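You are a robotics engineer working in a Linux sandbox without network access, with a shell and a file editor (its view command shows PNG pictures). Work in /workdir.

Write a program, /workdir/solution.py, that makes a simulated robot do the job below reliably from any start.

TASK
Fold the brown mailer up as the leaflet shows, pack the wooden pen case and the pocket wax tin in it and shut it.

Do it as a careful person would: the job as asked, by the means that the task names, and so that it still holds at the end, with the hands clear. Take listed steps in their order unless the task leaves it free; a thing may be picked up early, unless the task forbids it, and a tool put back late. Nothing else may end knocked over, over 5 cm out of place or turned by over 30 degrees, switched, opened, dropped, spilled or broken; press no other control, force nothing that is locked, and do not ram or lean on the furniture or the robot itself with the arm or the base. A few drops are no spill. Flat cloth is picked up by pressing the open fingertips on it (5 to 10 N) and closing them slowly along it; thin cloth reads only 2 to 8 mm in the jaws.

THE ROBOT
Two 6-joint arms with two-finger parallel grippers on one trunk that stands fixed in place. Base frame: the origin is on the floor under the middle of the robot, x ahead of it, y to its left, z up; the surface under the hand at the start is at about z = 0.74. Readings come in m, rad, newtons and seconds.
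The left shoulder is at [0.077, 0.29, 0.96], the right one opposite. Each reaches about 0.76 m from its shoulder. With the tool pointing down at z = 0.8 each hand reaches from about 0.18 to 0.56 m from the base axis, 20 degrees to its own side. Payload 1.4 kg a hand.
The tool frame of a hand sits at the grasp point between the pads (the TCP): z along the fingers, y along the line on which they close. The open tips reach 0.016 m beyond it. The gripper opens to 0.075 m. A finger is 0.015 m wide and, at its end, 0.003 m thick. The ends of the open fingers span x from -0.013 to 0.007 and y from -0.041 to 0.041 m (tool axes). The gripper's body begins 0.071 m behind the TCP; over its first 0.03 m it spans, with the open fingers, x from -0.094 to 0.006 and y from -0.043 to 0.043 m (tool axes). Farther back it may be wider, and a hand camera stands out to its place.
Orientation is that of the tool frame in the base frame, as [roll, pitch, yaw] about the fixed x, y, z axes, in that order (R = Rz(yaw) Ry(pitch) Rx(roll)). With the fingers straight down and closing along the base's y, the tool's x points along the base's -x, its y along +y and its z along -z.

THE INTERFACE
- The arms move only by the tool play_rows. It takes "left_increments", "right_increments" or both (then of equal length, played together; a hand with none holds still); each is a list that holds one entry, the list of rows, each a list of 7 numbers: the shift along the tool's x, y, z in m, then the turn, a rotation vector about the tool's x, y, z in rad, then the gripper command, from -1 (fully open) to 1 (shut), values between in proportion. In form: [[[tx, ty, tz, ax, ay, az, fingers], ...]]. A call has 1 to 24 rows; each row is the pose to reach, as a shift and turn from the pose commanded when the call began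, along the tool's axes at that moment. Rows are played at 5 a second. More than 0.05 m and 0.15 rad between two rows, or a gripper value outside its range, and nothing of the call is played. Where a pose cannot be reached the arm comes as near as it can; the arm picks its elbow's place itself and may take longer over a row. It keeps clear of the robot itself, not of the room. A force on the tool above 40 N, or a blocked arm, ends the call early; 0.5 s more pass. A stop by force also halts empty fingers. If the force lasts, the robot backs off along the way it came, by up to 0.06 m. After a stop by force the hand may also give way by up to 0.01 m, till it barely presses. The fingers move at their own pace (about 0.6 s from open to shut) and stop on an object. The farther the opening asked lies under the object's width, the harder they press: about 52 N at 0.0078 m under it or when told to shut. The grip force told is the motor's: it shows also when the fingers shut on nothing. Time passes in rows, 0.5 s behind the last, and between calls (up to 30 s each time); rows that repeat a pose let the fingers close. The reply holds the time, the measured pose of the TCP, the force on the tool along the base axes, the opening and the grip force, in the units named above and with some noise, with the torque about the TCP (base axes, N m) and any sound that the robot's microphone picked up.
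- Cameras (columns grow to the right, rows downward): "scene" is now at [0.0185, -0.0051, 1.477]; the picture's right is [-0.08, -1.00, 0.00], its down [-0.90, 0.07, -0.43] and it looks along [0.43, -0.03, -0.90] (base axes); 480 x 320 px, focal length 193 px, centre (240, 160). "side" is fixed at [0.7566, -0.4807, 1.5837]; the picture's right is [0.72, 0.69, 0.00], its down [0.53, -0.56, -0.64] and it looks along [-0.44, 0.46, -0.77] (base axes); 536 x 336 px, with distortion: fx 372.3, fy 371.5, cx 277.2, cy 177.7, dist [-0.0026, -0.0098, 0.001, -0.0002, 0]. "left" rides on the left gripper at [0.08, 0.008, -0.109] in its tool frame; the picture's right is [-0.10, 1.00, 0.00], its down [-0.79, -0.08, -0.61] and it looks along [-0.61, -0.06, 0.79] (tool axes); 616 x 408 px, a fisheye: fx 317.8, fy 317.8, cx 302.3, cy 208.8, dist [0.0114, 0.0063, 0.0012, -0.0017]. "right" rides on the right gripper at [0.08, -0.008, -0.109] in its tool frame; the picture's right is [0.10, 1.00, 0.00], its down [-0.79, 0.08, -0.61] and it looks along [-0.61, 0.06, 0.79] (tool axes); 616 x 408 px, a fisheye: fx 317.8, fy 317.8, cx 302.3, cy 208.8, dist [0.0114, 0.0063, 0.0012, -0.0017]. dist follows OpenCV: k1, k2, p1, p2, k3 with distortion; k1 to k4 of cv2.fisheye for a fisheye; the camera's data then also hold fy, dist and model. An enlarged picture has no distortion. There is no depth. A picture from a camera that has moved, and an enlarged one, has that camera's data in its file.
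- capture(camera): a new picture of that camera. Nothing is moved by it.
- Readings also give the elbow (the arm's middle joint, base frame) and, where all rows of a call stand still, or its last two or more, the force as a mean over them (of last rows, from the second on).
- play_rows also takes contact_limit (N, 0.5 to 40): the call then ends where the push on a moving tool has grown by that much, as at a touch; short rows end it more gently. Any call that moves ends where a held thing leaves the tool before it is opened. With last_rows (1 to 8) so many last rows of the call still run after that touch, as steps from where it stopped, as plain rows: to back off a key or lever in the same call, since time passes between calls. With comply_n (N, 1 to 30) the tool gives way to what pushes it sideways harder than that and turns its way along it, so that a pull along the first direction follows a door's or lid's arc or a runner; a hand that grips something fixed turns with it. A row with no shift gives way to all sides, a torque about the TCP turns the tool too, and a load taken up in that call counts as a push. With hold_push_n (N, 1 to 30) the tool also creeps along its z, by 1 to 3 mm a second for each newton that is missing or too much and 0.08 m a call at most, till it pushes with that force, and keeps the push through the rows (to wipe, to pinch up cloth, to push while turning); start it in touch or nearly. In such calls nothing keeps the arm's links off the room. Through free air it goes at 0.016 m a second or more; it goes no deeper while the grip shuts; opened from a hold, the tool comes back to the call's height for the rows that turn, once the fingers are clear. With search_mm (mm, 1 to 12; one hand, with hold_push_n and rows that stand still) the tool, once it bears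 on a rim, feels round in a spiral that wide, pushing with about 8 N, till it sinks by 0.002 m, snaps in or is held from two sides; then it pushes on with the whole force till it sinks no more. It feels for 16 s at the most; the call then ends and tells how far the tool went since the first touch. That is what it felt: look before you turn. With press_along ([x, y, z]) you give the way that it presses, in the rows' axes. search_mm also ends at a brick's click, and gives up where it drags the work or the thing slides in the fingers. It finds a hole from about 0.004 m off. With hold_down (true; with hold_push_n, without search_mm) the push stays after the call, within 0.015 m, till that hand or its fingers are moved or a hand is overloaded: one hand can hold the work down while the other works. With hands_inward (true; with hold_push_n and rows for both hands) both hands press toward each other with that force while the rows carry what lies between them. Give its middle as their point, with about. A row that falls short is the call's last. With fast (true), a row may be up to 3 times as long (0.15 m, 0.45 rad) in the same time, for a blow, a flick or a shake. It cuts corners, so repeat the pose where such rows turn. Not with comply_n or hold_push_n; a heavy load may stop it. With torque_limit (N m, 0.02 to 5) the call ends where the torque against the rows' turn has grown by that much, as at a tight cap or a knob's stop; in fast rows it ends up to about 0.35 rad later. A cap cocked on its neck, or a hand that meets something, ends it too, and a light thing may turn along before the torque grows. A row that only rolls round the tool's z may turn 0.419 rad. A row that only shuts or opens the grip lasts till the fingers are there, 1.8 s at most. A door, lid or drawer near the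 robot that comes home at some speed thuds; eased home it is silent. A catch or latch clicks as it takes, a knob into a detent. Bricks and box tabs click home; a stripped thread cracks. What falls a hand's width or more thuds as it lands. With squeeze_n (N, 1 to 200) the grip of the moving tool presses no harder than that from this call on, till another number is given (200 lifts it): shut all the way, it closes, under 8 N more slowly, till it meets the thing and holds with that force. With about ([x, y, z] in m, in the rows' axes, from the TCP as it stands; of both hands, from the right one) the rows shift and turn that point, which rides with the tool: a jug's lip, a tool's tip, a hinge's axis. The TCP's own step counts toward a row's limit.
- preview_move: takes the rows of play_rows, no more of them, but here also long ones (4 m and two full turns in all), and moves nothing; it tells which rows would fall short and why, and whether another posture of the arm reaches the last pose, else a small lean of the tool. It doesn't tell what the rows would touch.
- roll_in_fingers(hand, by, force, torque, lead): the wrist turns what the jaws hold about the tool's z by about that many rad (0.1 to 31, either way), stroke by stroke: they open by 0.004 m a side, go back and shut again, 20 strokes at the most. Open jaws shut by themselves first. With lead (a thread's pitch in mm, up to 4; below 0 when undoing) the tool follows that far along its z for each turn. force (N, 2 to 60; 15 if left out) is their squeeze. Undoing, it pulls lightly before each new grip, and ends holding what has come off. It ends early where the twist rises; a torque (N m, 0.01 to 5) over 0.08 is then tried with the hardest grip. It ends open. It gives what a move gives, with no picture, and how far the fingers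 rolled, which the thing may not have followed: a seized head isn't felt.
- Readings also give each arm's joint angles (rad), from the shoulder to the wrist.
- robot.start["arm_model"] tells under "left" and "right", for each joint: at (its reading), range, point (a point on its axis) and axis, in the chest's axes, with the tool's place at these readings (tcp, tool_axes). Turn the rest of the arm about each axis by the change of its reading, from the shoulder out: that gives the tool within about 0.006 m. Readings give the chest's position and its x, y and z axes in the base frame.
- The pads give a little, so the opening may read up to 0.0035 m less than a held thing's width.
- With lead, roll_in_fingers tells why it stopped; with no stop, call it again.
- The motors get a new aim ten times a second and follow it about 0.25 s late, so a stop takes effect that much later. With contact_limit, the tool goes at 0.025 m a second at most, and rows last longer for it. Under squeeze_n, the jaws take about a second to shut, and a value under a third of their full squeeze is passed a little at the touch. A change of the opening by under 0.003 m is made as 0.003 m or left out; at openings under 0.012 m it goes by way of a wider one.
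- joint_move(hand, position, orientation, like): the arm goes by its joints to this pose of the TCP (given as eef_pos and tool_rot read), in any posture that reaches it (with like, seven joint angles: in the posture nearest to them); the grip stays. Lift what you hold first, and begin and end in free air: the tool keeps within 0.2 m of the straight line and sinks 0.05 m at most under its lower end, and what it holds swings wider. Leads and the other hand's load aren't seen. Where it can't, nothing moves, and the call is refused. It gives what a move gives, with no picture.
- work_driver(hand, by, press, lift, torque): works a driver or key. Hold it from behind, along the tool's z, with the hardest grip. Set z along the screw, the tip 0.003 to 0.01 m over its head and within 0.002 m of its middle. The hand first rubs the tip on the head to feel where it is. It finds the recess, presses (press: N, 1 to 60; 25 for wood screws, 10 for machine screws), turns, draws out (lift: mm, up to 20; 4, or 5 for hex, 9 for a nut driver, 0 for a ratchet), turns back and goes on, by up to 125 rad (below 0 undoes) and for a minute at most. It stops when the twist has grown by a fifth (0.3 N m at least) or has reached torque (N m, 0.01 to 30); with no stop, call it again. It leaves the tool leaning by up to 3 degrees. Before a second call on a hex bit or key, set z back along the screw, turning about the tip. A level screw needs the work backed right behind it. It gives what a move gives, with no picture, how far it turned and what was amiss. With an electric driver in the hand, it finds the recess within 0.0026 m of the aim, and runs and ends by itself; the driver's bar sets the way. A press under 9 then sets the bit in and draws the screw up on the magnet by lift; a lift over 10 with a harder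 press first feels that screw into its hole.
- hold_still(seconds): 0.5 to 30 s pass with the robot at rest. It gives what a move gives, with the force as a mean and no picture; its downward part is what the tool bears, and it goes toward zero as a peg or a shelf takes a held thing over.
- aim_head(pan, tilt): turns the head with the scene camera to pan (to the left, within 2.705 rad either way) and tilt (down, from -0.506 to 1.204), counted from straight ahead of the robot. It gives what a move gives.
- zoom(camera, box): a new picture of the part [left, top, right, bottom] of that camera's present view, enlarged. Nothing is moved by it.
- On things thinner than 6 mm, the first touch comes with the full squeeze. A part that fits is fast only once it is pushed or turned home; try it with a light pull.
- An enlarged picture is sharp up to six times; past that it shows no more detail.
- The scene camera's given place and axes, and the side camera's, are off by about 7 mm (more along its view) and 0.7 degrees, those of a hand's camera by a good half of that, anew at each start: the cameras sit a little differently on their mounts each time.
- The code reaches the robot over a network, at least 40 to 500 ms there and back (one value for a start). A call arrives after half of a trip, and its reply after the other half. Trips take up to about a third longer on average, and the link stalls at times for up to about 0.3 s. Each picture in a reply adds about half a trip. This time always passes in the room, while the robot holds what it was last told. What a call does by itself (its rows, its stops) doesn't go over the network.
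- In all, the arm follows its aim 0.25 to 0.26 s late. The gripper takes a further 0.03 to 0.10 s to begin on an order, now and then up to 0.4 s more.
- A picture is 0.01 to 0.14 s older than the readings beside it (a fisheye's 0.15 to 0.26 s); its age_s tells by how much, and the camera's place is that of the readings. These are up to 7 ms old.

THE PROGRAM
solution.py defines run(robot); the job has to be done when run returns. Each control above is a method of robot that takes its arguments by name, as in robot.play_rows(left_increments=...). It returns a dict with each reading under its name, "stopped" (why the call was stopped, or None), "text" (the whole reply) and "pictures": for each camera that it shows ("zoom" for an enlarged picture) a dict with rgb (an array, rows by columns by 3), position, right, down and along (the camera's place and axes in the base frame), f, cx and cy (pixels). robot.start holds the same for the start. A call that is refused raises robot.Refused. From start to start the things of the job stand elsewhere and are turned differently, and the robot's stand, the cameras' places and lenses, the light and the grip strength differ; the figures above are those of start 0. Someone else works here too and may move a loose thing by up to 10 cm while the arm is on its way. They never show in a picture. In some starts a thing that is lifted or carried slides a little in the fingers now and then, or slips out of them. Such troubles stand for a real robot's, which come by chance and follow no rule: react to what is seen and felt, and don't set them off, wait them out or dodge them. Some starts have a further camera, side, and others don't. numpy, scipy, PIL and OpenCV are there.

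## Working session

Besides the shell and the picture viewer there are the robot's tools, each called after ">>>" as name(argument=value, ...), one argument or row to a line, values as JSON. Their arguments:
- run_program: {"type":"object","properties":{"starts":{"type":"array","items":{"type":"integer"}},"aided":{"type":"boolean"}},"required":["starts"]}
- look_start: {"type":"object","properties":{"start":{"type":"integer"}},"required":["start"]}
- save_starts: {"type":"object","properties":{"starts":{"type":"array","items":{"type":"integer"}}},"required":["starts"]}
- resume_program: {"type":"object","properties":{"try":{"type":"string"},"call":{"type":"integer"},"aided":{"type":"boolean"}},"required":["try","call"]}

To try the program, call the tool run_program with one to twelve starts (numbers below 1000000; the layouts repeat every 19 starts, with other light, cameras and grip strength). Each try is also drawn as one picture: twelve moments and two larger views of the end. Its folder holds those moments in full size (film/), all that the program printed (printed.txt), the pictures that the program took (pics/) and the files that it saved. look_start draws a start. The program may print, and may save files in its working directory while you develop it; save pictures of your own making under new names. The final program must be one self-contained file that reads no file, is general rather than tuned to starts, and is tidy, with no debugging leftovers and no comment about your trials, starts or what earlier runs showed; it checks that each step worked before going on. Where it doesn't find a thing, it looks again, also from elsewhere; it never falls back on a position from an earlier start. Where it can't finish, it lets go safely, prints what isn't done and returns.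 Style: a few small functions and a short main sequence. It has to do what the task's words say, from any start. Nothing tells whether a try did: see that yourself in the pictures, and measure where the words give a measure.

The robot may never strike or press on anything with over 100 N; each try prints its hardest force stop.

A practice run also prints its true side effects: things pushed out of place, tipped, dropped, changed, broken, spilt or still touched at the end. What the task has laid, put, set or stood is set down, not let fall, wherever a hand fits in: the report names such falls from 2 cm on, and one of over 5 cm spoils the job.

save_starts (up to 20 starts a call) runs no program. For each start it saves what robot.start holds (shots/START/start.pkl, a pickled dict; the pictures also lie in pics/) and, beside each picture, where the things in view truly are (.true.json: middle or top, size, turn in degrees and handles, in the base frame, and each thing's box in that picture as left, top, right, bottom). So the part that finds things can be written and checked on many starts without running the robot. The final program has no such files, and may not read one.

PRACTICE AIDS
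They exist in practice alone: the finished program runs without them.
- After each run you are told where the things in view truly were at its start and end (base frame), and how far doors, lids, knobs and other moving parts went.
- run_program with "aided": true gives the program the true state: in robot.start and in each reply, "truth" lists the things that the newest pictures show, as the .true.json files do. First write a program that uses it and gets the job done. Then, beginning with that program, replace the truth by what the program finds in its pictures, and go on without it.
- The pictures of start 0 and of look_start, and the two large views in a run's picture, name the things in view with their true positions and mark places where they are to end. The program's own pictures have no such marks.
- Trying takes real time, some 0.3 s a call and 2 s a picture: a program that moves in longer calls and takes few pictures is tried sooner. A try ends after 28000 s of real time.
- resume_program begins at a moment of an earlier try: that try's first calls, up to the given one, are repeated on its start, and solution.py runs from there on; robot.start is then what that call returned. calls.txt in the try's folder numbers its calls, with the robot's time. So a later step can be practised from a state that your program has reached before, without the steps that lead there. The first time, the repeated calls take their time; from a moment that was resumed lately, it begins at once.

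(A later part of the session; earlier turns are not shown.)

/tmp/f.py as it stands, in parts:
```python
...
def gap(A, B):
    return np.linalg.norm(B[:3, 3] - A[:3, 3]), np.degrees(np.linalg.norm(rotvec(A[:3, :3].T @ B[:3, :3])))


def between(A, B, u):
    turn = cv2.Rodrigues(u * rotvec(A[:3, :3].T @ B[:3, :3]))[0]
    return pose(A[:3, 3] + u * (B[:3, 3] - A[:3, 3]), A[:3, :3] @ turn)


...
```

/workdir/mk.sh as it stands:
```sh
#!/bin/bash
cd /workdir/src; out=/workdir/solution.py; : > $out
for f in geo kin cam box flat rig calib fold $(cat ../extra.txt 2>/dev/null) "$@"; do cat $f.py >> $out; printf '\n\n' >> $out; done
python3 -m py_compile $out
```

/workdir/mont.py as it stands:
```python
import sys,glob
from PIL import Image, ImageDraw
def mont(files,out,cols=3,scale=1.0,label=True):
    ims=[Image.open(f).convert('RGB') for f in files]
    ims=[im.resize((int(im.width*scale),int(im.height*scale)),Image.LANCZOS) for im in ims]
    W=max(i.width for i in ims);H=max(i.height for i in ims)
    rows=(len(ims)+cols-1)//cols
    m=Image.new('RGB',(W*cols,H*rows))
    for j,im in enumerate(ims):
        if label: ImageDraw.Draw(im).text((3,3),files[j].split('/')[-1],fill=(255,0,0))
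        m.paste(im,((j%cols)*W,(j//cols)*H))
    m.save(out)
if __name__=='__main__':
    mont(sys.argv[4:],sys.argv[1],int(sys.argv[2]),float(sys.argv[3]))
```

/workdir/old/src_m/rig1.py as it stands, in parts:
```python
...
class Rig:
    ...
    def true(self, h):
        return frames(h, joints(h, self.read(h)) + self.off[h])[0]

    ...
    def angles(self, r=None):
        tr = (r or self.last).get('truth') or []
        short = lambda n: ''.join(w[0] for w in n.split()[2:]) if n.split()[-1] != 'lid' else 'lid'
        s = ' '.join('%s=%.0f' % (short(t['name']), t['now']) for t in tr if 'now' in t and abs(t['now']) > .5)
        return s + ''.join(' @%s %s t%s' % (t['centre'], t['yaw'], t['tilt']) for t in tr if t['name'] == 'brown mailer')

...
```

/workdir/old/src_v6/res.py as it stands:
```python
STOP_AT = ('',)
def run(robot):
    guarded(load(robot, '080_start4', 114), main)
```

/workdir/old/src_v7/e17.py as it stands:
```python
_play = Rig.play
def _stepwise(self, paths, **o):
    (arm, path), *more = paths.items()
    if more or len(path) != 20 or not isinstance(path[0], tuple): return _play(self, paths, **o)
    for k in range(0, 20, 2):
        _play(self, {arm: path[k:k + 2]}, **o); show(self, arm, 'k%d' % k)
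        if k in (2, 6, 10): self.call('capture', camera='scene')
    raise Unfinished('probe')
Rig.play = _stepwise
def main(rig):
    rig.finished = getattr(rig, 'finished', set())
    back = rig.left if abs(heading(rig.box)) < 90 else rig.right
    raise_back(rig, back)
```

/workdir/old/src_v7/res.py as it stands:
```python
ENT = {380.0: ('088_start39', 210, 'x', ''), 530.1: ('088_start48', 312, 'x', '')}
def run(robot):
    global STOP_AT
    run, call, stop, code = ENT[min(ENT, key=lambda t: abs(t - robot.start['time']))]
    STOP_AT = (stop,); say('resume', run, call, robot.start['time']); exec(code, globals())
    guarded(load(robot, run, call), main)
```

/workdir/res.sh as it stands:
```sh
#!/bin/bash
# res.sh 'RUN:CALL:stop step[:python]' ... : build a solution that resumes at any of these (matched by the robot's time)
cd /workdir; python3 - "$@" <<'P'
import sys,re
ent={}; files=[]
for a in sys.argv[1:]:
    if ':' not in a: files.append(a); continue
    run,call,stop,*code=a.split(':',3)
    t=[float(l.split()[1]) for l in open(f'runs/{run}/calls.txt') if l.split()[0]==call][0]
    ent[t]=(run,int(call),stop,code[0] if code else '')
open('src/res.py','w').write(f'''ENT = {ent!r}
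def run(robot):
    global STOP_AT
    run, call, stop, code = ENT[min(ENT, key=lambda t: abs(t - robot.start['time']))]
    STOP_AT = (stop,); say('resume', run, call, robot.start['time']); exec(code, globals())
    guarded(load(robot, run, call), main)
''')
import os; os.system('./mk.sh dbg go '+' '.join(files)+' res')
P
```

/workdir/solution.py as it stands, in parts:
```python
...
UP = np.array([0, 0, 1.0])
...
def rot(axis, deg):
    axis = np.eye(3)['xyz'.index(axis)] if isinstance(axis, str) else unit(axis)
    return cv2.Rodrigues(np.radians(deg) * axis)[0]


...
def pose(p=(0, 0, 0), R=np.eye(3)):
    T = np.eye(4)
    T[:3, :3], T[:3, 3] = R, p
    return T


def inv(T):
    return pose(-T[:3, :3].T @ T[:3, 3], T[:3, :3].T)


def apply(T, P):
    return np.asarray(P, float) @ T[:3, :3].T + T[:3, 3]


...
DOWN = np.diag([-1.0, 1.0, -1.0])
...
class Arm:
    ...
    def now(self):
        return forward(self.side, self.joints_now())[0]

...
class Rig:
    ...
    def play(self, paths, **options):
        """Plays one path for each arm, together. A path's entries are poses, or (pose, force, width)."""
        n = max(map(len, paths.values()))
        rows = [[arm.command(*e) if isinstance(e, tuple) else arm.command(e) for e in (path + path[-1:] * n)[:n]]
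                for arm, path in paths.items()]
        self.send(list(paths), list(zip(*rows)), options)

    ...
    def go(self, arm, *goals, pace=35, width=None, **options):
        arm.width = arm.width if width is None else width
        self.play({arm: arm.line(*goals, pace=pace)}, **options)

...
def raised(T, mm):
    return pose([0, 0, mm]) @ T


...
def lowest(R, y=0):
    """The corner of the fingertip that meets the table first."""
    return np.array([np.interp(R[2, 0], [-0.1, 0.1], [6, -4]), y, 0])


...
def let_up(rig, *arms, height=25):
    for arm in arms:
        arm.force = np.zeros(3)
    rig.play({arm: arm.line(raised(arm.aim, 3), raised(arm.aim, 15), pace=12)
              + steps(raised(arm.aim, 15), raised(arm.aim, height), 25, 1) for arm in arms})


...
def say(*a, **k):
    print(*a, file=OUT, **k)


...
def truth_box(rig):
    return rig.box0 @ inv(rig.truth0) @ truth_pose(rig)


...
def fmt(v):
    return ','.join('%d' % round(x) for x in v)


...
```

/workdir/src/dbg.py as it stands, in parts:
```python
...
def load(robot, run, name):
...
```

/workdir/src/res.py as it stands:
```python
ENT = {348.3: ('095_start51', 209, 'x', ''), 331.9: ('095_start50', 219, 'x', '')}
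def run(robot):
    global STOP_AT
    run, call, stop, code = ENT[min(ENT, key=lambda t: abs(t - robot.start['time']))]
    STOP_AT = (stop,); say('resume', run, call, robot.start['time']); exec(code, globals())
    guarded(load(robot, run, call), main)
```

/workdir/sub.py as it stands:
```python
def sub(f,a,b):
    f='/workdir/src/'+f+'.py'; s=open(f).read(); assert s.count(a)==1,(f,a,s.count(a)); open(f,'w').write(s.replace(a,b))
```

```bash
cd /workdir && cut -c1-150 runs/099_start57/out.txt | head -120; python3 mont.py my/a.png 2 1 runs/098_start57/film/09_278s.png runs/098_start57/film/11_410s.png $(ls runs/099_start57/pics/*zoom.png | sort -V | tail -1) runs/098_start57/pics/000_side.png
```

```text
blank 0.68
blank 0.68
[  4.1  -9.9  18.4  34.3  14.2 -49.9] [-3.2  3.2  4.4]
[19.2 -6.   9.3 31.3 54.  93.3] [-1.2  4.2 -1.8]
frame [-10.6   2.3] 0.7610751755096394
47 item pen case 0.98 332,-304,740 in box -205,142,0 -71 err -3,-1,0 tilt 0
## setting the pen case aside call 47 t=90
52 item pen case 0.83 336,-301,740 in box -204,137,0 -71 err 1,2,0 tilt 0
54 item pen case 0.94 332,-302,740 in box -203,140,0 -71 err -2,1,0 tilt 0
58 round r -204,139,8 e -2,1,-1 F 1,-1,3 w75 g0  box+0,+0,-0
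59 gripped r -206,140,8 e -3,2,-1 F 0,-1,5 w36 g30  box+0,+0,-0
61 carried r -365,131,21 e 2,3,-2 F 4,3,1 w36 g30  box+0,+0,-0
66 down r -369,132,9 e -1,4,0 F -1,0,2 w36 g31  box+0,+0,-0
74 LOOK   
76 item pen case 0.98 418,-442,740 in box -367,132,0 -118 err -5,-1,0 tilt 0
78 item tin 0.99 361,338,740 in box 344,-193,0 -119 err 4,3,0 tilt 0
## setting the tin aside call 78 t=133
82 item tin 0.74 415,259,740 in box 249,-203,0 -44 err 5,0,0 tilt 0
TROUBLE the tin is no longer where it was
89 LOOK   
91 item tin 0.99 414,260,740 in box 250,-202,0 -119 err 4,1,0 tilt 0
## setting the tin aside call 91 t=158
96 item tin 0.99 413,260,740 in box 250,-201,0 -179 err 3,1,0 tilt 0
99 item tin 0.99 412,257,740 in box 248,-199,0 -179 err 2,-2,0 tilt 0
103 round l 243,-200,8 e -2,-1,0 F -2,-4,-3 w75 g0  box+0,+0,-0
104 gripped l 242,-201,8 e -3,-2,0 F -2,-4,0 w49 g31  box+0,+0,-0
106 carried l 401,-292,23 e -1,2,1 F -1,6,1 w49 g31  box+0,+0,-0
110 down l 401,-299,10 e -1,-4,2 F 0,0,2 w49 g31  box+0,+0,-0
118 LOOK   
120 item tin 0.99 419,444,740 in box 409,-295,0 -119 err 5,4,0 tilt 0
## moving call 120 t=200
124 dragged 0 -7 l 105,-101,5 e -17,-7,2 F -6,-1,4 w0 g40  box+1,-0,+1
124 dragged 0 -7 r -120,171,5 e 6,20,2 F 6,8,21 w0 g40  box+1,-0,+1
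125 dragged 9 -8 l 132,-89,5 e -20,-7,2 F -7,-1,4 w0 g40  box+4,+0,+2
125 dragged 11 -6 r -121,169,4 e 12,49,1 F 5,9,22 w0 g40  box+4,+0,+2
126 dragged 15 -9 l 157,-79,5 e -20,-6,2 F -6,-2,5 w0 g40  box+10,-7,+6
126 dragged 31 -6 r -127,148,4 e 12,71,1 F 3,10,17 w0 g41  box+10,-7,+6
127 dragged 18 -10 l 181,-69,4 e -17,-5,1 F -6,-2,5 w0 g40  box+20,-26,+16
127 dragged 48 -6 r -139,97,4 e 2,61,1 F 0,9,14 w0 g41  box+20,-26,+16
128 dragged 18 -10 l 199,-59,4 e -15,-5,1 F -4,-3,6 w0 g40  box+33,-41,+24
128 dragged 50 -6 r -141,51,4 e -8,43,1 F 0,8,12 w0 g40  box+33,-41,+24
129 dragged 17 -11 l 214,-49,4 e -14,-5,1 F -3,-4,4 w0 g40  box+45,-54,+30
129 dragged 47 -6 r -137,10,5 e -12,26,2 F 0,7,9 w0 g40  box+45,-54,+30
130 dragged 16 -12 l 228,-40,2 e -12,-6,-1 F -5,-3,2 w0 g40  box+54,-62,+34
130 dragged 37 -6 r -129,-13,5 e -15,19,2 F -1,7,9 w0 g40  box+54,-62,+34
131 dragged 15 -13 l 239,-31,2 e -11,-8,-1 F -4,-4,2 w0 g40  box+62,-67,+37
131 dragged 30 -6 r -116,-38,2 e -16,13,-1 F -2,8,6 w0 g40  box+62,-67,+37
132 dragged 14 -13 l 240,-30,1 e -9,-8,-2 F -1,-3,4 w0 g40  box+62,-67,+37
132 dragged 24 -6 r -116,-39,4 e -18,5,1 F -3,-4,5 w0 g40  box+62,-67,+37
133 dragged 13 -13 l 240,-30,1 e -7,-9,-2 F 2,-2,11 w0 g40  box+62,-67,+37
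133 dragged 20 -7 r -116,-39,4 e -20,-3,1 F -3,-3,4 w0 g40  box+62,-67,+37
134 dragged 12 -12 l 240,-30,1 e -5,-9,-2 F 2,-2,10 w0 g40  box+62,-67,+37
134 dragged 18 -8 r -116,-38,4 e -22,-10,1 F -4,-5,3 w0 g40  box+62,-67,+37
140 LOOK  box-42,+10,-14 
## moving call 140 t=234
144 dragged 0 -7 l 81,-96,5 e -12,1,2 F -5,-2,4 w0 g40  box+1,-0,+0
144 dragged 0 -7 r -59,260,5 e 9,6,2 F 7,4,13 w0 g40  box+1,-0,+0
145 dragged 6 -8 l 94,-93,4 e -16,3,1 F -6,-1,4 w0 g40  box+5,-0,+2
145 dragged 5 -6 r -62,258,5 e 17,14,2 F 7,4,14 w0 g41  box+5,-0,+2
146 dragged 11 -9 l 112,-90,4 e -16,4,1 F -5,-3,4 w0 g40  box+9,-2,+4
146 dragged 14 -6 r -68,252,4 e 25,21,1 F 7,7,15 w0 g41  box+9,-2,+4
147 dragged 14 -10 l 126,-87,5 e -15,5,2 F -6,-1,4 w0 g40  box+14,-6,+7
147 dragged 23 -6 r -78,242,4 e 28,26,1 F 8,6,13 w0 g40  box+14,-6,+7
148 dragged 15 -11 l 138,-86,4 e -15,4,1 F -6,-1,3 w0 g40  box+18,-11,+10
148 dragged 31 -6 r -90,229,4 e 27,28,1 F 7,5,14 w0 g40  box+18,-11,+10
149 dragged 15 -12 l 148,-83,4 e -16,3,1 F -6,-1,5 w0 g40  box+22,-16,+14
149 dragged 35 -6 r -103,214,4 e 22,27,1 F 5,6,12 w0 g40  box+22,-16,+14
150 dragged 16 -13 l 157,-80,4 e -19,2,1 F -6,-2,7 w0 g39  box+25,-21,+17
150 dragged 35 -6 r -112,201,4 e 17,26,1 F 6,7,12 w0 g40  box+25,-21,+17
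151 dragged 17 -13 l 172,-75,4 e -16,3,1 F -6,-2,4 w0 g40  box+32,-24,+20
151 dragged 33 -6 r -121,187,5 e 11,23,2 F 4,6,9 w0 g40  box+32,-24,+20
152 dragged 17 -13 l 172,-75,3 e -15,3,0 F 0,-3,8 w0 g40  box+33,-25,+20
152 dragged 29 -6 r -121,185,5 e 6,20,2 F -2,1,6 w0 g40  box+33,-25,+20
153 dragged 16 -13 l 172,-75,3 e -14,2,0 F 2,-2,15 w0 g40  box+33,-25,+20
153 dragged 25 -6 r -121,185,5 e 1,18,2 F -2,0,7 w0 g40  box+33,-25,+20
154 dragged 15 -11 l 172,-75,4 e -14,2,1 F -1,-2,10 w0 g40  box+33,-25,+20
154 dragged 21 -7 r -121,185,6 e -4,16,3 F -2,0,6 w0 g40  box+33,-25,+20
160 LOOK  box-24,+5,-5 
## moving call 160 t=266
164 dragged 0 -7 l 22,-97,4 e -3,3,1 F -4,-2,5 w0 g40  box+1,+0,+0
164 dragged 0 -7 r 3,255,6 e 3,-5,3 F 2,4,6 w0 g40  box+1,+0,+0
165 dragged 2 -8 l 22,-97,5 e -8,5,2 F -5,-1,5 w0 g40  box+1,+0,+0
165 dragged 3 -7 r 2,256,5 e 4,-6,2 F 5,2,9 w0 g41  box+1,+0,+0
166 dragged 5 -8 l 23,-97,5 e -14,6,2 F -7,-1,3 w0 g40  box+1,+0,+0
166 dragged 5 -7 r 3,256,5 e 5,-7,2 F 5,2,10 w0 g40  box+1,+0,+0
167 dragged 10 -10 l 29,-97,4 e -17,8,1 F -7,0,4 w0 g40  box+2,+0,+0
167 dragged 7 -7 r 2,256,5 e 6,-8,2 F 4,2,9 w0 g40  box+2,+0,+0
168 dragged 14 -11 l 36,-97,4 e -18,9,1 F -8,0,3 w0 g40  box+2,+0,+1
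168 dragged 8 -6 r 2,256,5 e 7,-9,2 F 6,2,12 w0 g41  box+2,+0,+1
169 dragged 17 -12 l 42,-98,4 e -19,10,1 F -7,1,5 w0 g40  box+2,+0,+1
169 dragged 10 -6 r 2,257,5 e 8,-9,2 F 5,2,11 w0 g40  box+2,+0,+1
170 dragged 20 -13 l 47,-98,4 e -19,11,1 F -6,0,5 w0 g40  box+2,+0,+1
170 dragged 11 -6 r 2,257,5 e 9,-9,2 F 5,2,10 w0 g40  box+2,+0,+1
171 dragged 21 -13 l 53,-98,4 e -19,12,1 F -7,0,5 w0 g40  box+3,+0,+1
171 dragged 12 -6 r 2,257,5 e 10,-8,2 F 5,3,10 w0 g40  box+3,+0,+1
177 LOOK  box-23,+4,-5 
## moving call 177 t=293
181 dragged 0 -7 l 22,-97,4 e -2,3,1 F -4,-1,6 w0 g40  box+2,+0,+1
181 dragged 0 -7 r 2,254,6 e 2,-5,3 F 2,6,7 w0 g40  box+2,+0,+1
182 dragged 2 -8 l 22,-97,5 e -7,5,2 F -6,-1,5 w0 g40  box+2,+0,+1
182 dragged 3 -7 r 2,256,5 e 3,-6,2 F 4,3,9 w0 g40  box+2,+0,+1
183 dragged 5 -8 l 23,-97,5 e -12,7,2 F -7,-1,4 w0 g40  box+2,+0,+1
183 dragged 5 -7 r 2,256,6 e 4,-7,3 F 5,2,7 w0 g40  box+2,+0,+1
184 dragged 10 -9 l 29,-97,5 e -15,8,2 F -7,1,4 w0 g40  box+2,+0,+1
184 dragged 7 -7 r 2,256,5 e 6,-8,2 F 4,2,10 w0 g40  box+2,+0,+1
185 dragged 13 -10 l 36,-98,5 e -15,9,2 F -6,-1,3 w0 g40  box+2,+0,+1
185 dragged 8 -7 r 2,256,5 e 7,-8,2 F 5,2,10 w0 g40  box+2,+0,+1
186 dragged 16 -11 l 40,-98,4 e -17,10,1 F -8,0,4 w0 g40  box+2,+0,+1
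186 dragged 9 -6 r 2,256,5 e 7,-9,2 F 6,2,12 w0 g40  box+2,+0,+1
187 dragged 18 -12 l 45,-99,4 e -18,11,1 F -8,0,4 w0 g40  box+2,-1,+1
187 dragged 10 -6 r 2,256,5 e 8,-9,2 F 5,2,12 w0 g40  box+2,-1,+1
188 dragged 19 -13 l 53,-100,4 e -16,10,1 F -7,1,4 w0 g40  box+2,-1,+1
188 dragged 11 -6 r 2,256,5 e 9,-9,2 F 6,2,12 w0 g40  box+2,-1,+1
194 LOOK  box-21,+4,-5 
## moving call 194 t=321
198 dragged 0 -7 l 22,-97,4 e -2,3,1 F -4,-1,7 w0 g40  box+0,+0,+0
198 dragged 0 -7 r 4,254,5 e 3,-6,2 F 2,4,11 w0 g40  box+0,+0,+0
199 dragged 2 -7 l 22,-97,4 e -6,5,1 F -4,0,7 w0 g40  box+0,+0,+0
199 dragged 3 -6 r 3,254,6 e 5,-8,3 F 2,2,7 w0 g40  box+0,+0,+0
200 dragged 5 -8 l 23,-97,5 e -12,7,2 F -7,0,4 w0 g40  box+0,+0,+0
```

View /workdir/my/a.png

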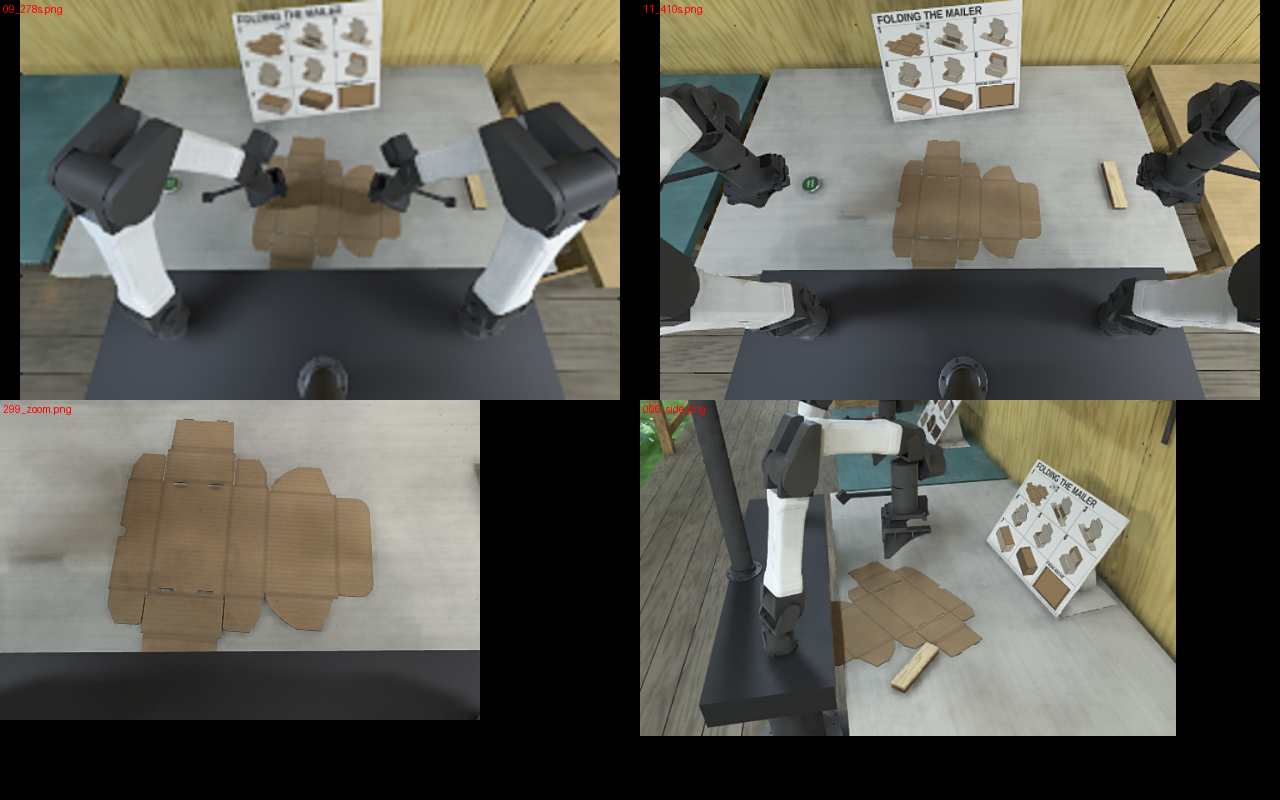

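```bash
cd /workdir && for d in $(ls -d runs/* | sort -V | tail -70); do if [ -f $d/out.txt ] && grep -q "dragged" $d/out.txt; then echo "$d: $(awk '/## lifting the tuck/{exit} /## moving/{n++} /LOOK/{if(n) s=s" "$3} END{print n, s}' $d/out.txt)"; fi; done | tail -42; python3 - <<'P'
import json,glob
for f in sorted(glob.glob('shots/*/*scene.true.json'))[:1]+sorted(glob.glob('shots/*/pics/*scene.true.json'))[:1]:
    print(f); print(str(json.load(open(f)))[:600])
P
grep -n "dragged" -B12 -A8 src/fold.py | head -60
```

```text
runs/069_start5: 3  box-74,-7,-25 box-40,+24,-19 box-9,+3,-6
runs/069_start9: 3  box+11,+21,-14 box+7,+18,-11 box+3,+3,-5
runs/069_start12: 3  box+1,+5,-14 box+3,+4,-7 box-3,+3,-4
runs/069_start16: 3  box+24,-10,+13 box+10,-0,+8 box+5,+2,+6
runs/077_start0: 8  box+17,+37,-23 box+35,+33,-26 box+30,+27,-21 box+24,+23,-17 box+22,+21,-16 box+20,+20,-14 box+12,+18,-10 box+7,+11,-8
runs/077_start1: 3  box+2,+8,+13 box-34,+21,+21 box-8,+4,+5
runs/077_start3: 2  box+36,+13,+17 box+5,+5,+5
runs/077_start7: 3  box+1,+4,+15 box-4,+4,+6 box+2,+4,+4
runs/077_start10: 3  box-21,+6,-23 box-6,+2,-7 box+0,+3,-3
runs/079_start0: 3  box-36,-12,-10 box-20,+3,-6 box-13,+2,-4
runs/080_start0: 3  box-28,+5,-10 box-17,+6,-3 box-9,+3,-1
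runs/080_start3: 2  box-4,+17,+10 box+0,+5,+4
runs/080_start6: 3  box-58,-6,-19 box-10,+25,-16 box+0,+4,-3
runs/082_start0: 3  box-34,-0,-7 box-17,+8,-4 box-8,+4,-1
runs/082_start3: 2  box-1,+16,+9 box+0,+4,+3
runs/082_start4: 2  box+28,+1,+10 
runs/082_start6: 3  box-59,-7,-18 box+41,+16,+20 box-1,+9,-4
runs/083_start25: 3  box-51,-4,-19 box-2,+23,-16 box+3,+5,-3
runs/083_start27: 2  box+47,+21,+16 box+4,+6,+2
runs/083_start30: 2  box+38,+2,+12 box+4,+6,+3
runs/083_start32: 2  box+36,+4,+14 box+6,+9,+5
runs/083_start33: 4  box-29,+7,+14 box-36,+14,+19 box-13,+6,+8 box-6,+4,+4
runs/083_start34: 2  box-5,+5,+8 box-1,+2,+6
runs/083_start36: 2  box-12,+0,+8 box-6,+2,+4
runs/083_start37: 2  box+18,+15,+11 box+2,+6,+3
runs/088_start38: 3  box-31,+3,-9 box-18,+6,-4 box-9,+3,-2
runs/088_start39: 3  box+2,+8,+11 box-1,+2,+6 box+4,+3,+3
runs/088_start40: 2  box+33,+0,+13 box+4,+7,+4
runs/088_start42: 2  box+32,+5,+12 box+4,+6,+3
runs/088_start43: 3  box-58,-2,-19 box+32,+1,+18 box-9,+10,-6
runs/088_start45: 2  box-8,+5,+10 box-5,+4,+6
runs/088_start47: 3  box+7,+25,-14 box+9,+17,-10 box+2,+6,-2
runs/088_start48: 4  box+36,+18,-22 box+13,+6,-10 box+10,+3,-6 box+7,+1,-5
runs/095_start49: 2  box+36,+12,+14 box+7,+7,+4
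runs/095_start50: 3  box+3,+8,-12 box+20,+10,-13 box+4,+2,-4
runs/095_start51: 3  box+29,+11,+14 box+10,+9,+6 box+2,+4,+3
runs/095_start52: 3  box-28,+9,+12 box-28,+11,+14 box-7,+5,+4
runs/095_start53: 3  box-3,+31,-30 box-0,+3,+10 box-0,+4,+4
runs/095_start54: 3  box+22,-8,+15 box+10,-2,+8 box+3,+4,+2
runs/095_start55: 2  box-10,+1,+8 box-1,+4,+4
runs/095_start56: 2  box+30,+14,+16 box+7,+6,+5
runs/099_start57: 8  box-42,+10,-14 box-24,+5,-5 box-23,+4,-5 box-21,+4,-5 box-21,+4,-5 box-20,+3,-4 box-20,+3,-4 box-19,+3,-4
shots/0/pics/000_scene.true.json
{'time_s': 0.0, 'things': [{'name': 'brown mailer', 'centre': [0.368, -0.059, 0.741], 'size': [0.201, 0.115, 0.003], 'yaw': 118.0, 'tilt': 0, 'foot_top_z': [0.74, 0.743], 'box': [215, 133, 270, 178]}, {'name': 'wooden pen case', 'centre': [0.342, -0.305, 0.749], 'size': [0.15, 0.036, 0.018], 'yaw': 48.0, 'tilt': 0, 'foot_top_z': [0.74, 0.758], 'box': [285, 142, 322, 169]}, {'name': 'brown mailer inside', 'top': [0.365, -0.061, 0.743], 'size': [0.157, 0.088], 'yaw': 118.0}, {'name': 'pocket wax tin', 'centre': [0.373, 0.333, 0.749], 'size': [0.051, 0.051, 0.018], 'yaw': -54.0, 'tilt': 0, 'foot_
131-    for arm in rig.arms:
132-        track = tracks[:, np.argmax(arm.side * tracks[8, :, 1] - 5 * beyond - 0.1 * abs(tracks[8, :, 0] - end[0, 3]))]
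133-        R = rot('x', -12 * arm.side) @ rot('y', -10) @ rot('z', -75 * arm.side) @ DOWN
134-        paths[arm], arm.width = [pose(p, R) for p in track], 0
135-    rig.play({arm: arm.line(raised(path[0], 70), raised(path[0], 12), pace=42) for arm, path in paths.items()})
136-    rig.play({arm: arm.line(path[0], pace=6) for arm, path in paths.items()})
137-    rig.play({arm: [(path[0], -7 * UP)] * 2 for arm, path in paths.items()})
138-    leads = {arm: np.zeros(3) for arm in paths}
139-    for arm, path in paths.items():
140-        arm.force = arm.force + 3 * unit((path[1] - path[0])[:3, 3])
141-    for k in range(1, 23, 2):
142-        rig.play({arm: [pose(leads[arm]) @ T for T in path[k:k + 2] or path[-1:]] for arm, path in paths.items()})
143:        for arm in rig.arms: show(rig, arm, 'dragged %.0f %.0f' % (np.linalg.norm(leads[arm]), arm.force[2]))
144-        lags = {arm: (path[min(k + 1, 16)] - arm.now())[:3, 3] * [1, 1, 0] for arm, path in paths.items()}
145-        if k > 14 and max(map(np.linalg.norm, lags.values())) < 8:
146-            break
147-        for arm in rig.arms:
148-            leads[arm] = (leads[arm] + lags[arm] / 2).clip(-45, 45)
149-            arm.force[2] = np.clip(arm.force[2] + (arm.felt[2] - 8) / 4, -13, -6)
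150-    rig.play({arm: [(pose(-leads[arm]) @ arm.aim, -4 * UP)] * 2 for arm in paths})
151-    rig.box = end
```

```bash
cd /workdir && cat src/e17.py | head -30; cat > src/e18.py <<'P'
def stroke(rig, arm, R, width, newtons, way, tag):
    box = truth_box(rig)
    p = apply(box, [0, 40, 3])
    tip = lowest(R)
    T = pose(p, R) @ pose(-tip)
    rig.go(arm, raised(T, 40), raised(T, 10), width=width)
    rig.go(arm, T, pace=6)
    rig.play({arm: [(T, -newtons * UP)] * 2})
    out = []
    for sign in (1, -1):
        a, b = arm.now()[:3, 3], truth_box(rig)
        d = np.array([*way, 0.0]) * sign
        rig.play({arm: [(pose(d * s) @ arm.aim, -newtons * UP + 5 * d) for s in np.linspace(5, 50, 10)]})
        m = arm.now()[:3, 3] - a
        c = apply(truth_box(rig) @ inv(b), a) - a
        out.append('%3.0f/%3.0f F %s' % (c @ d, m @ d, fmt(arm.felt)))
    say(rig.n, tag, way, newtons, ' | '.join(out))
    let_up(rig, arm, height=30)


def main(rig):
    arm = rig.left
    for tag, rx, ry, width in (('as is', -12, -10, 0), ('flat y', -12, 0, 0), ('flat xy', 0, 0, 0), ('open', 0, 0, 40), ('back', -12, 10, 0), ('x30', -30, 0, 0), ('y30', 0, -30, 0)):
        R = rot('x', rx) @ rot('y', ry) @ rot('z', -90) @ DOWN
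        for way in ((1, 0), (0, -1)):
            stroke(rig, arm, R, width, 8, way, tag)
    R = rot('x', -12) @ rot('y', -10) @ rot('z', -90) @ DOWN
    for n in (3, 16):
        stroke(rig, arm, R, 0, n, (1, 0), 'as is')
P
./res.sh '099_start57:160:none' e18 && tail -12 solution.py
```

```text
def main(rig):
    attempt(rig, 'front', raise_front, rig.other(lid_hand(rig)))
    for n in (3, 16):
        stroke(rig, arm, R, 0, n, (1, 0), 'as is')


ENT = {265.9: ('099_start57', 160, 'none', '')}
def run(robot):
    global STOP_AT
    run, call, stop, code = ENT[min(ENT, key=lambda t: abs(t - robot.start['time']))]
    STOP_AT = (stop,); say('resume', run, call, robot.start['time']); exec(code, globals())
    guarded(load(robot, run, call), main)
```

>>> resume_program(
  try="runs/099_start57",
  call=160,
  aided=true,
)

```text
start 57: the program ran to its end; ended at 493 s after 96 calls; force stops 0; side effects: none; picture: runs/100_start57/film.png
truly, at the start (base frame, m): brown mailer middle [0.368, -0.059, 0.741], turned 118.0 degrees; wooden pen case middle [0.342, -0.305, 0.749], turned 48.0 degrees; brown mailer inside top [0.365, -0.061, 0.743], turned 118.0 degrees; pocket wax tin middle [0.373, 0.333, 0.749], turned -54.0 degrees; brown mailer back wall middle [0.291, -0.101, 0.741], turned to -0.0 degrees (shut 90.0, open 0.0); brown mailer left back ear middle [0.351, -0.208, 0.741], turned to 0.0 degrees (shut 90.0, open 0.0); brown mailer lid middle [0.215, -0.142, 0.741], turned to -0.0 degrees (shut 90.0, open 0.0); brown mailer left lid wing middle [0.268, -0.241, 0.741], turned to 0.0 degrees (shut 90.0, open 0.0); brown mailer left outer wall middle [0.431, -0.174, 0.741], turned to -0.0 degrees (shut 90.0, open 0.0); brown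 mailer left wall top middle [0.447, -0.204, 0.741], turned to 0.0 degrees (shut 90.0, open 0.0); brown mailer tuck flap middle [0.142, -0.181, 0.741], turned to -0.0 degrees (shut 90.0, open 0.0); brown mailer right back ear middle [0.233, 0.008, 0.741], turned to 0.0 degrees (shut 90.0, open 0.0); brown mailer right lid wing middle [0.161, -0.044, 0.741], turned to 0.0 degrees (shut 90.0, open 0.0); brown mailer left inner wall middle [0.463, -0.233, 0.741], turned to 0.0 degrees (shut 90.0, open 0.0); brown mailer front wall middle [0.445, -0.017, 0.741], turned to 0.0 degrees (shut 90.0, open 0.0); brown mailer left front ear middle [0.503, -0.125, 0.741], turned to -0.0 degrees (shut 90.0, open 0.0)
truly, at the end (base frame, m): brown mailer middle [0.406, 0.014, 0.741], turned 170.0 degrees; wooden pen case middle [0.428, -0.444, 0.749], turned 0.0 degrees; brown mailer inside top [0.405, 0.01, 0.743], turned 170.0 degrees; pocket wax tin middle [0.431, 0.437, 0.749], turned -37.0 degrees; brown mailer back wall middle [0.391, -0.073, 0.742], turned to 0.0 degrees (shut 90.0, open 0.0); brown mailer front wall middle [0.42, 0.1, 0.742], turned to 0.0 degrees (shut 90.0, open 0.0); brown mailer right back ear middle [0.27, -0.051, 0.742], turned to 0.1 degrees (shut 90.0, open 0.0); brown mailer right outer wall middle [0.276, 0.035, 0.742], turned to 0.0 degrees (shut 90.0, open 0.0); brown mailer lid middle [0.377, -0.158, 0.742], turned to -0.0 degrees (shut 90.0, open 0.0); brown mailer left back ear middle [0.512, -0.092, 0.742], turned to 0.1 degrees (shut 90.0, open 0.0); brown mailer left outer wall middle [0.535, -0.008, 0.742], turned to 0.1 degrees (shut 90.0, open 0.0); brown mailer right wall top middle [0.242, 0.041, 0.742], turned to 0.0 degrees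 (shut 90.0, open 0.0); brown mailer right front ear middle [0.299, 0.119, 0.742], turned to 0.0 degrees (shut 90.0, open 0.0); brown mailer right lid wing middle [0.266, -0.14, 0.742], turned to 0.0 degrees (shut 90.0, open 0.0); brown mailer left wall top middle [0.569, -0.014, 0.742], turned to -0.0 degrees (shut 90.0, open 0.0); brown mailer left front ear middle [0.541, 0.079, 0.742], turned to 0.0 degrees (shut 90.0, open 0.0)
truly, parts that move: brown mailer back wall turns from 90 (shut) to 0 (open) degrees: -0 at the start, -0 to -0 on the way, 0 at the end; brown mailer left back ear turns from 90 (shut) to 0 (open) degrees: 0 at the start, 0 to 0.1 on the way, 0.1 at the end; brown mailer lid turns from 90 (shut) to 0 (open) degrees: -0 at the start, -0 to -0 on the way, -0 at the end; brown mailer left lid wing turns from 90 (shut) to 0 (open) degrees: 0 at the start, 0 to 0 on the way, 0 at the end; brown mailer left outer wall turns from 90 (shut) to 0 (open) degrees: -0 at the start, -0 to 0.1 on the way, 0.1 at the end; brown mailer left wall top turns from 90 (shut) to 0 (open) degrees: 0 at the start, 0 to 0 on the way, -0 at the end; brown mailer tuck flap turns from 90 (shut) to 0 (open) degrees: -0 at the start, -0 to 0.1 on the way, -0 at the end; brown mailer right back ear turns from 90 (shut) to 0 (open) degrees: 0 at the start, 0 to 0.1 on the way, 0.1 at the end
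```

```bash
cd /workdir && cut -c1-150 runs/100_start57/out.txt
```

```text
resume 099_start57 160 265.9
165 as is (1, 0) 8  34/ 50 F -8,3,8 |  28/ 42 F 7,-2,6
171 as is (0, -1) 8  32/ 46 F -4,8,8 |  23/ 36 F 1,-7,7
177 flat y (1, 0) 8  31/ 45 F -8,4,6 |  23/ 38 F 8,-2,5
183 flat y (0, -1) 8  30/ 45 F -5,9,8 |  22/ 37 F 2,-8,5
189 flat xy (1, 0) 8  28/ 46 F -10,6,6 |  30/ 44 F 10,-3,9
195 flat xy (0, -1) 8  30/ 43 F -6,11,6 |  32/ 46 F 2,-8,7
201 open (1, 0) 8  30/ 50 F -9,6,6 |  34/ 52 F 9,-4,9
207 open (0, -1) 8  31/ 45 F -6,9,6 |  33/ 46 F 3,-9,8
213 back (1, 0) 8  30/ 42 F -12,4,8 |  28/ 43 F 8,-2,10
219 back (0, -1) 8  31/ 47 F -5,10,10 |  30/ 46 F 5,-8,8
225 x30 (1, 0) 8  33/ 51 F -9,2,11 |  22/ 37 F 8,-2,5
231 x30 (0, -1) 8  36/ 54 F -4,8,8 |  28/ 44 F 3,-6,7
237 y30 (1, 0) 8  43/ 53 F -7,4,7 |  34/ 46 F 6,-2,6
243 y30 (0, -1) 8  36/ 47 F -3,10,10 |  29/ 40 F 0,-8,7
249 as is (1, 0) 3   2/ 65 F -8,5,1 |  41/ 63 F 8,-3,4
255 as is (1, 0) 16   9/ 17 F -12,1,17 |  -1/  7 F 6,0,15
 box-30,+46,-4
STATE end call 256
```

```bash
cd /workdir && cp -r src old/src_v8 && python3 - <<'P'
from sub import sub
sub('fold','''    """Slides the flat blank toward its goal under one fingertip of each hand, set as far apart as they can be."""
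    distance, angle = gap(rig.box, rig.goal)
    end = between(rig.box, rig.goal, min(1, 50 / (angle + 1e-6), 140 / (distance + 1e-6)))
''','''    """Slides the flat blank toward its goal under one fingertip of each hand, set as far apart as they can be. The
    hands go past the goal, since the card trails them."""
    distance, angle = np.maximum(gap(rig.box, rig.goal), 0.01)
    end = between(rig.box, rig.goal, min(1.1 + 18 / (distance + 3 * angle), 50 / angle, 140 / distance))
''')
sub('fold','''    rig.box = end
    let_up(rig, *rig.arms, height=60)''','''    rig.box = between(rig.box, end, 0.75)
    let_up(rig, *rig.arms, height=60)''')
sub('main','''    """Slides the mailer to the place where it is worked on, if it isn't there."""
    for _ in range(8):
        distance, angle = gap(rig.box, rig.box if rig.goal is None else rig.goal)
        if distance < 16 + 12 * bool(rig.latched) and angle < 6 + 3 * bool(rig.latched) or rig.angles['lid'] > 10:
            return
''','''    """Slides the mailer to the place where it is worked on, if it isn't there; in the end a place close by will do."""
    for tries in range(10):
        if rig.goal is None or rig.angles['lid'] > 10:
            return
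        off = max(np.divide(gap(rig.box, rig.goal), (28, 9) if rig.latched else (16, 6)))
        if off < 1:
            return
        if off < 1.7 and tries > 4:
            rig.goal = rig.box
            return
''')
P
./res.sh '099_start57:120:none'; python3 - <<'P'
import pickle
P
```

```text
(no output)
```

>>> resume_program(
  try="runs/099_start57",
  call=120,
  aided=true,
)

```text
start 57: the program ran to its end; ended at 1629 s after 652 calls; force stops 1, the hardest at 40 N; side effects: none; picture: runs/101_start57/film.png
truly, at the start (base frame, m): brown mailer middle [0.368, -0.059, 0.741], turned 118.0 degrees; wooden pen case middle [0.342, -0.305, 0.749], turned 48.0 degrees; brown mailer inside top [0.365, -0.061, 0.743], turned 118.0 degrees; pocket wax tin middle [0.373, 0.333, 0.749], turned -54.0 degrees; brown mailer back wall middle [0.291, -0.101, 0.741], turned to -0.0 degrees (shut 90.0, open 0.0); brown mailer left back ear middle [0.351, -0.208, 0.741], turned to 0.0 degrees (shut 90.0, open 0.0); brown mailer lid middle [0.215, -0.142, 0.741], turned to -0.0 degrees (shut 90.0, open 0.0); brown mailer left lid wing middle [0.268, -0.241, 0.741], turned to 0.0 degrees (shut 90.0, open 0.0); brown mailer left outer wall middle [0.431, -0.174, 0.741], turned to -0.0 degrees (shut 90.0, open 0.0); brown mailer left wall top middle [0.447, -0.204, 0.741], turned to 0.0 degrees (shut 90.0, open 0.0); brown mailer tuck flap middle [0.142, -0.181, 0.741], turned to -0.0 degrees (shut 90.0, open 0.0); brown mailer right back ear middle [0.233, 0.008, 0.741], turned to 0.0 degrees (shut 90.0, open 0.0); brown mailer right lid wing middle [0.161, -0.044, 0.741], turned to 0.0 degrees (shut 90.0, open 0.0); brown mailer left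 inner wall middle [0.463, -0.233, 0.741], turned to 0.0 degrees (shut 90.0, open 0.0); brown mailer front wall middle [0.445, -0.017, 0.741], turned to 0.0 degrees (shut 90.0, open 0.0); brown mailer left front ear middle [0.503, -0.125, 0.741], turned to -0.0 degrees (shut 90.0, open 0.0)
truly, at the end (base frame, m): brown mailer middle [0.421, 0.0, 0.741], turned -97.0 degrees; wooden pen case middle [0.456, -0.003, 0.752], turned 85.0 degrees; brown mailer inside top [0.425, 0.0, 0.743], turned -97.0 degrees; pocket wax tin middle [0.405, 0.004, 0.752], turned -105.0 degrees; brown mailer right wall top middle [0.408, -0.097, 0.802], turned to 92.2 degrees (shut 90.0, open 0.0); brown mailer right front ear middle [0.376, -0.093, 0.771], turned to 89.5 degrees (shut 90.0, open 0.0); brown mailer left front ear middle [0.401, 0.101, 0.771], turned to 89.5 degrees (shut 90.0, open 0.0); brown mailer left wall top middle [0.433, 0.097, 0.802], turned to 91.3 degrees (shut 90.0, open 0.0); brown mailer right outer wall middle [0.408, -0.1, 0.772], turned to 89.6 degrees (shut 90.0, open 0.0); brown mailer right inner wall middle [0.409, -0.093, 0.772], turned to 87.1 degrees (shut 90.0, open 0.0); brown mailer left outer wall middle [0.433, 0.1, 0.772], turned to 89.6 degrees (shut 90.0, open 0.0); brown mailer right lid wing middle [0.411, -0.084, 0.778], turned to 101.4 degrees (shut 90.0, open 0.0); brown mailer right back ear middle [0.439, -0.101, 0.77], turned to 89.5 degrees (shut 90.0, open 0.0); brown mailer left inner wall middle [0.433, 0.093, 0.772], turned to 88.0 degrees (shut 90.0, open 0.0); brown mailer left lid wing middle [0.432, 0.086, 0.778], turned to 97.3 degrees (shut 90.0, open 0.0); brown mailer left back ear middle [0.464, 0.093, 0.77], turned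 to 89.5 degrees (shut 90.0, open 0.0)
truly, parts that move: brown mailer back wall turns from 90 (shut) to 0 (open) degrees: -0 at the start, -0.2 to 145.2 on the way, 90.9 at the end; brown mailer left back ear turns from 90 (shut) to 0 (open) degrees: 0 at the start, -24.3 to 151.2 on the way, 89.5 at the end; brown mailer lid turns from 90 (shut) to 0 (open) degrees: -0 at the start, -45.5 to 91.5 on the way, 91.5 at the end; brown mailer left lid wing turns from 90 (shut) to 0 (open) degrees: 0 at the start, -6.5 to 172 on the way, 97.3 at the end; brown mailer left outer wall turns from 90 (shut) to 0 (open) degrees: -0 at the start, -0.1 to 90.4 on the way, 89.6 at the end; brown mailer left wall top turns from 90 (shut) to 0 (open) degrees: 0 at the start, 0 to 97.1 on the way, 91.3 at the end; brown mailer tuck flap turns from 90 (shut) to 0 (open) degrees: -0 at the start, -13.7 to 121.9 on the way, 88.1 at the end; brown mailer right back ear turns from 90 (shut) to 0 (open) degrees: 0 at the start, -24.3 to 156.4 on the way, 89.5 at the end
Broke off lifting the front: stopped in row 12 (left hand): the force on the tool passed its limit
```

```bash
cd /workdir && ./sum2.sh 1; grep -E "^##|LOOK|TROUBLE|STOPPED|DONE|UNFIN" runs/101_start57/out.txt | cut -c1-140 | head -70; diff old/src_v8/fold.py src/fold.py; diff old/src_v8/main.py src/main.py
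```

```text
== 101_start57 ['DONE'] lw=97 tuck~88 lid~92 lt=91 rt=92 rw=101 seen lid89 tuck89 | moves 5 rolls ['?', '11'] case 0,37,3 tin -2,-17,3 call 772
  (lifting the front@193) 204 STOPPED row 12 (left hand):  40 N
  AGAIN lifting the front@211 after [front4 tuck8/17]
  AGAIN packing the pen case@537 after []
  AGAIN the right wing@732 after [lid-22 rw82]
## moving call 120 t=200
140 LOOK  box-34,-23,-3 
## moving call 140 t=233
160 LOOK  box-22,-8,-0 
## moving call 160 t=264
177 LOOK  box-7,+0,-1 
## lifting the tuck call 177 t=292
193 LOOK tuck11/17   
## lifting the front call 193 t=329
204 STOPPED stopped in row 12 (left hand): the force on the tool passed its limit at 40 N (the readings are from after the stop); the comman
TROUBLE stopped in row 12 (left hand): the force on the tool passed its limit at 40 N (the readings are from after the stop); the commanded 
211 LOOK front4 tuck8/17   
## lifting the front call 211 t=370
229 LOOK front22 tuck8/17   
## the front wall call 229 t=410
253 LOOK front87 tuck9/17  box+6,+1,-0 
## the back wall call 253 t=476
289 LOOK front75 back82 lid-12 tuck5 q90  
## moving call 289 t=573
302 LOOK front85 back78 lbe-11   
## moving call 302 t=609
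313 LOOK  box-5,+3,-1 
## the left ears call 313 t=637
341 LOOK front75 back69 lfe87 lbe88   
## the right ears call 341 t=712
373 LOOK rfe86 rbe91   
## the left side wall call 373 t=794
387 LOOK front85 lo13   
## the left side wall call 387 t=824
411 STOPPED stopped in row 1 (left hand): the held thing left the tool; the commanded pose is now the measured one
427 LOOK back89 lo89 lt84 li26   
## the left side wall call 427 t=911
437 LOOK li100   
## the right side wall call 437 t=932
451 LOOK ro9/14 rt9   
## the right side wall call 451 t=963
469 STOPPED stopped in row 1 (right hand): the held thing left the tool; the commanded pose is now the measured one
491 LOOK ro89 rt95 ri4  box-1,-8,+0 
## the right side wall call 491 t=1048
503 LOOK ri9   
## packing the pen case call 506 t=1075
536 LOOK   
## packing the pen case call 537 t=1128
559 LOOK   
## making room for the tin call 561 t=1165
574 LOOK   
## packing the tin call 578 t=1191
611 LOOK   
## the tuck call 612 t=1250
639 LOOK lid-19 tuck66   
## the left wing call 639 t=1316
665 LOOK lid-15 lw58   
## the left wing call 665 t=1375
688 LOOK lid-19 lw98   
## the right wing call 688 t=1425
710 LOOK lid-15/-18 rw59   
## the right wing call 710 t=1479
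732 LOOK lid-22 rw82   
## the right wing call 732 t=1528
754 LOOK rw102  box-3,+6,+1 
## shutting the lid call 755 t=1578
772 LOOK lid89 tuck89   
DONE
123,125c123,126
<     """Slides the flat blank toward its goal under one fingertip of each hand, set as far apart as they can be."""
<     distance, angle = gap(rig.box, rig.goal)
<     end = between(rig.box, rig.goal, min(1, 50 / (angle + 1e-6), 140 / (distance + 1e-6)))
---
>     """Slides the flat blank toward its goal under one fingertip of each hand, set as far apart as they can be. The
>     hands go past the goal, since the card trails them."""
>     distance, angle = np.maximum(gap(rig.box, rig.goal), 0.01)
>     end = between(rig.box, rig.goal, min(1.1 + 18 / (distance + 3 * angle), 50 / angle, 140 / distance))
151c152
<     rig.box = end
---
>     rig.box = between(rig.box, end, 0.75)
16,19c16,24
<     """Slides the mailer to the place where it is worked on, if it isn't there."""
<     for _ in range(8):
<         distance, angle = gap(rig.box, rig.box if rig.goal is None else rig.goal)
<         if distance < 16 + 12 * bool(rig.latched) and angle < 6 + 3 * bool(rig.latched) or rig.angles['lid'] > 10:
---
>     """Slides the mailer to the place where it is worked on, if it isn't there; in the end a place close by will do."""
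>     for tries in range(10):
>         if rig.goal is None or rig.angles['lid'] > 10:
>             return
>         off = max(np.divide(gap(rig.box, rig.goal), (28, 9) if rig.latched else (16, 6)))
>         if off < 1:
>             return
>         if off < 1.7 and tries > 4:
>             rig.goal = rig.box
```

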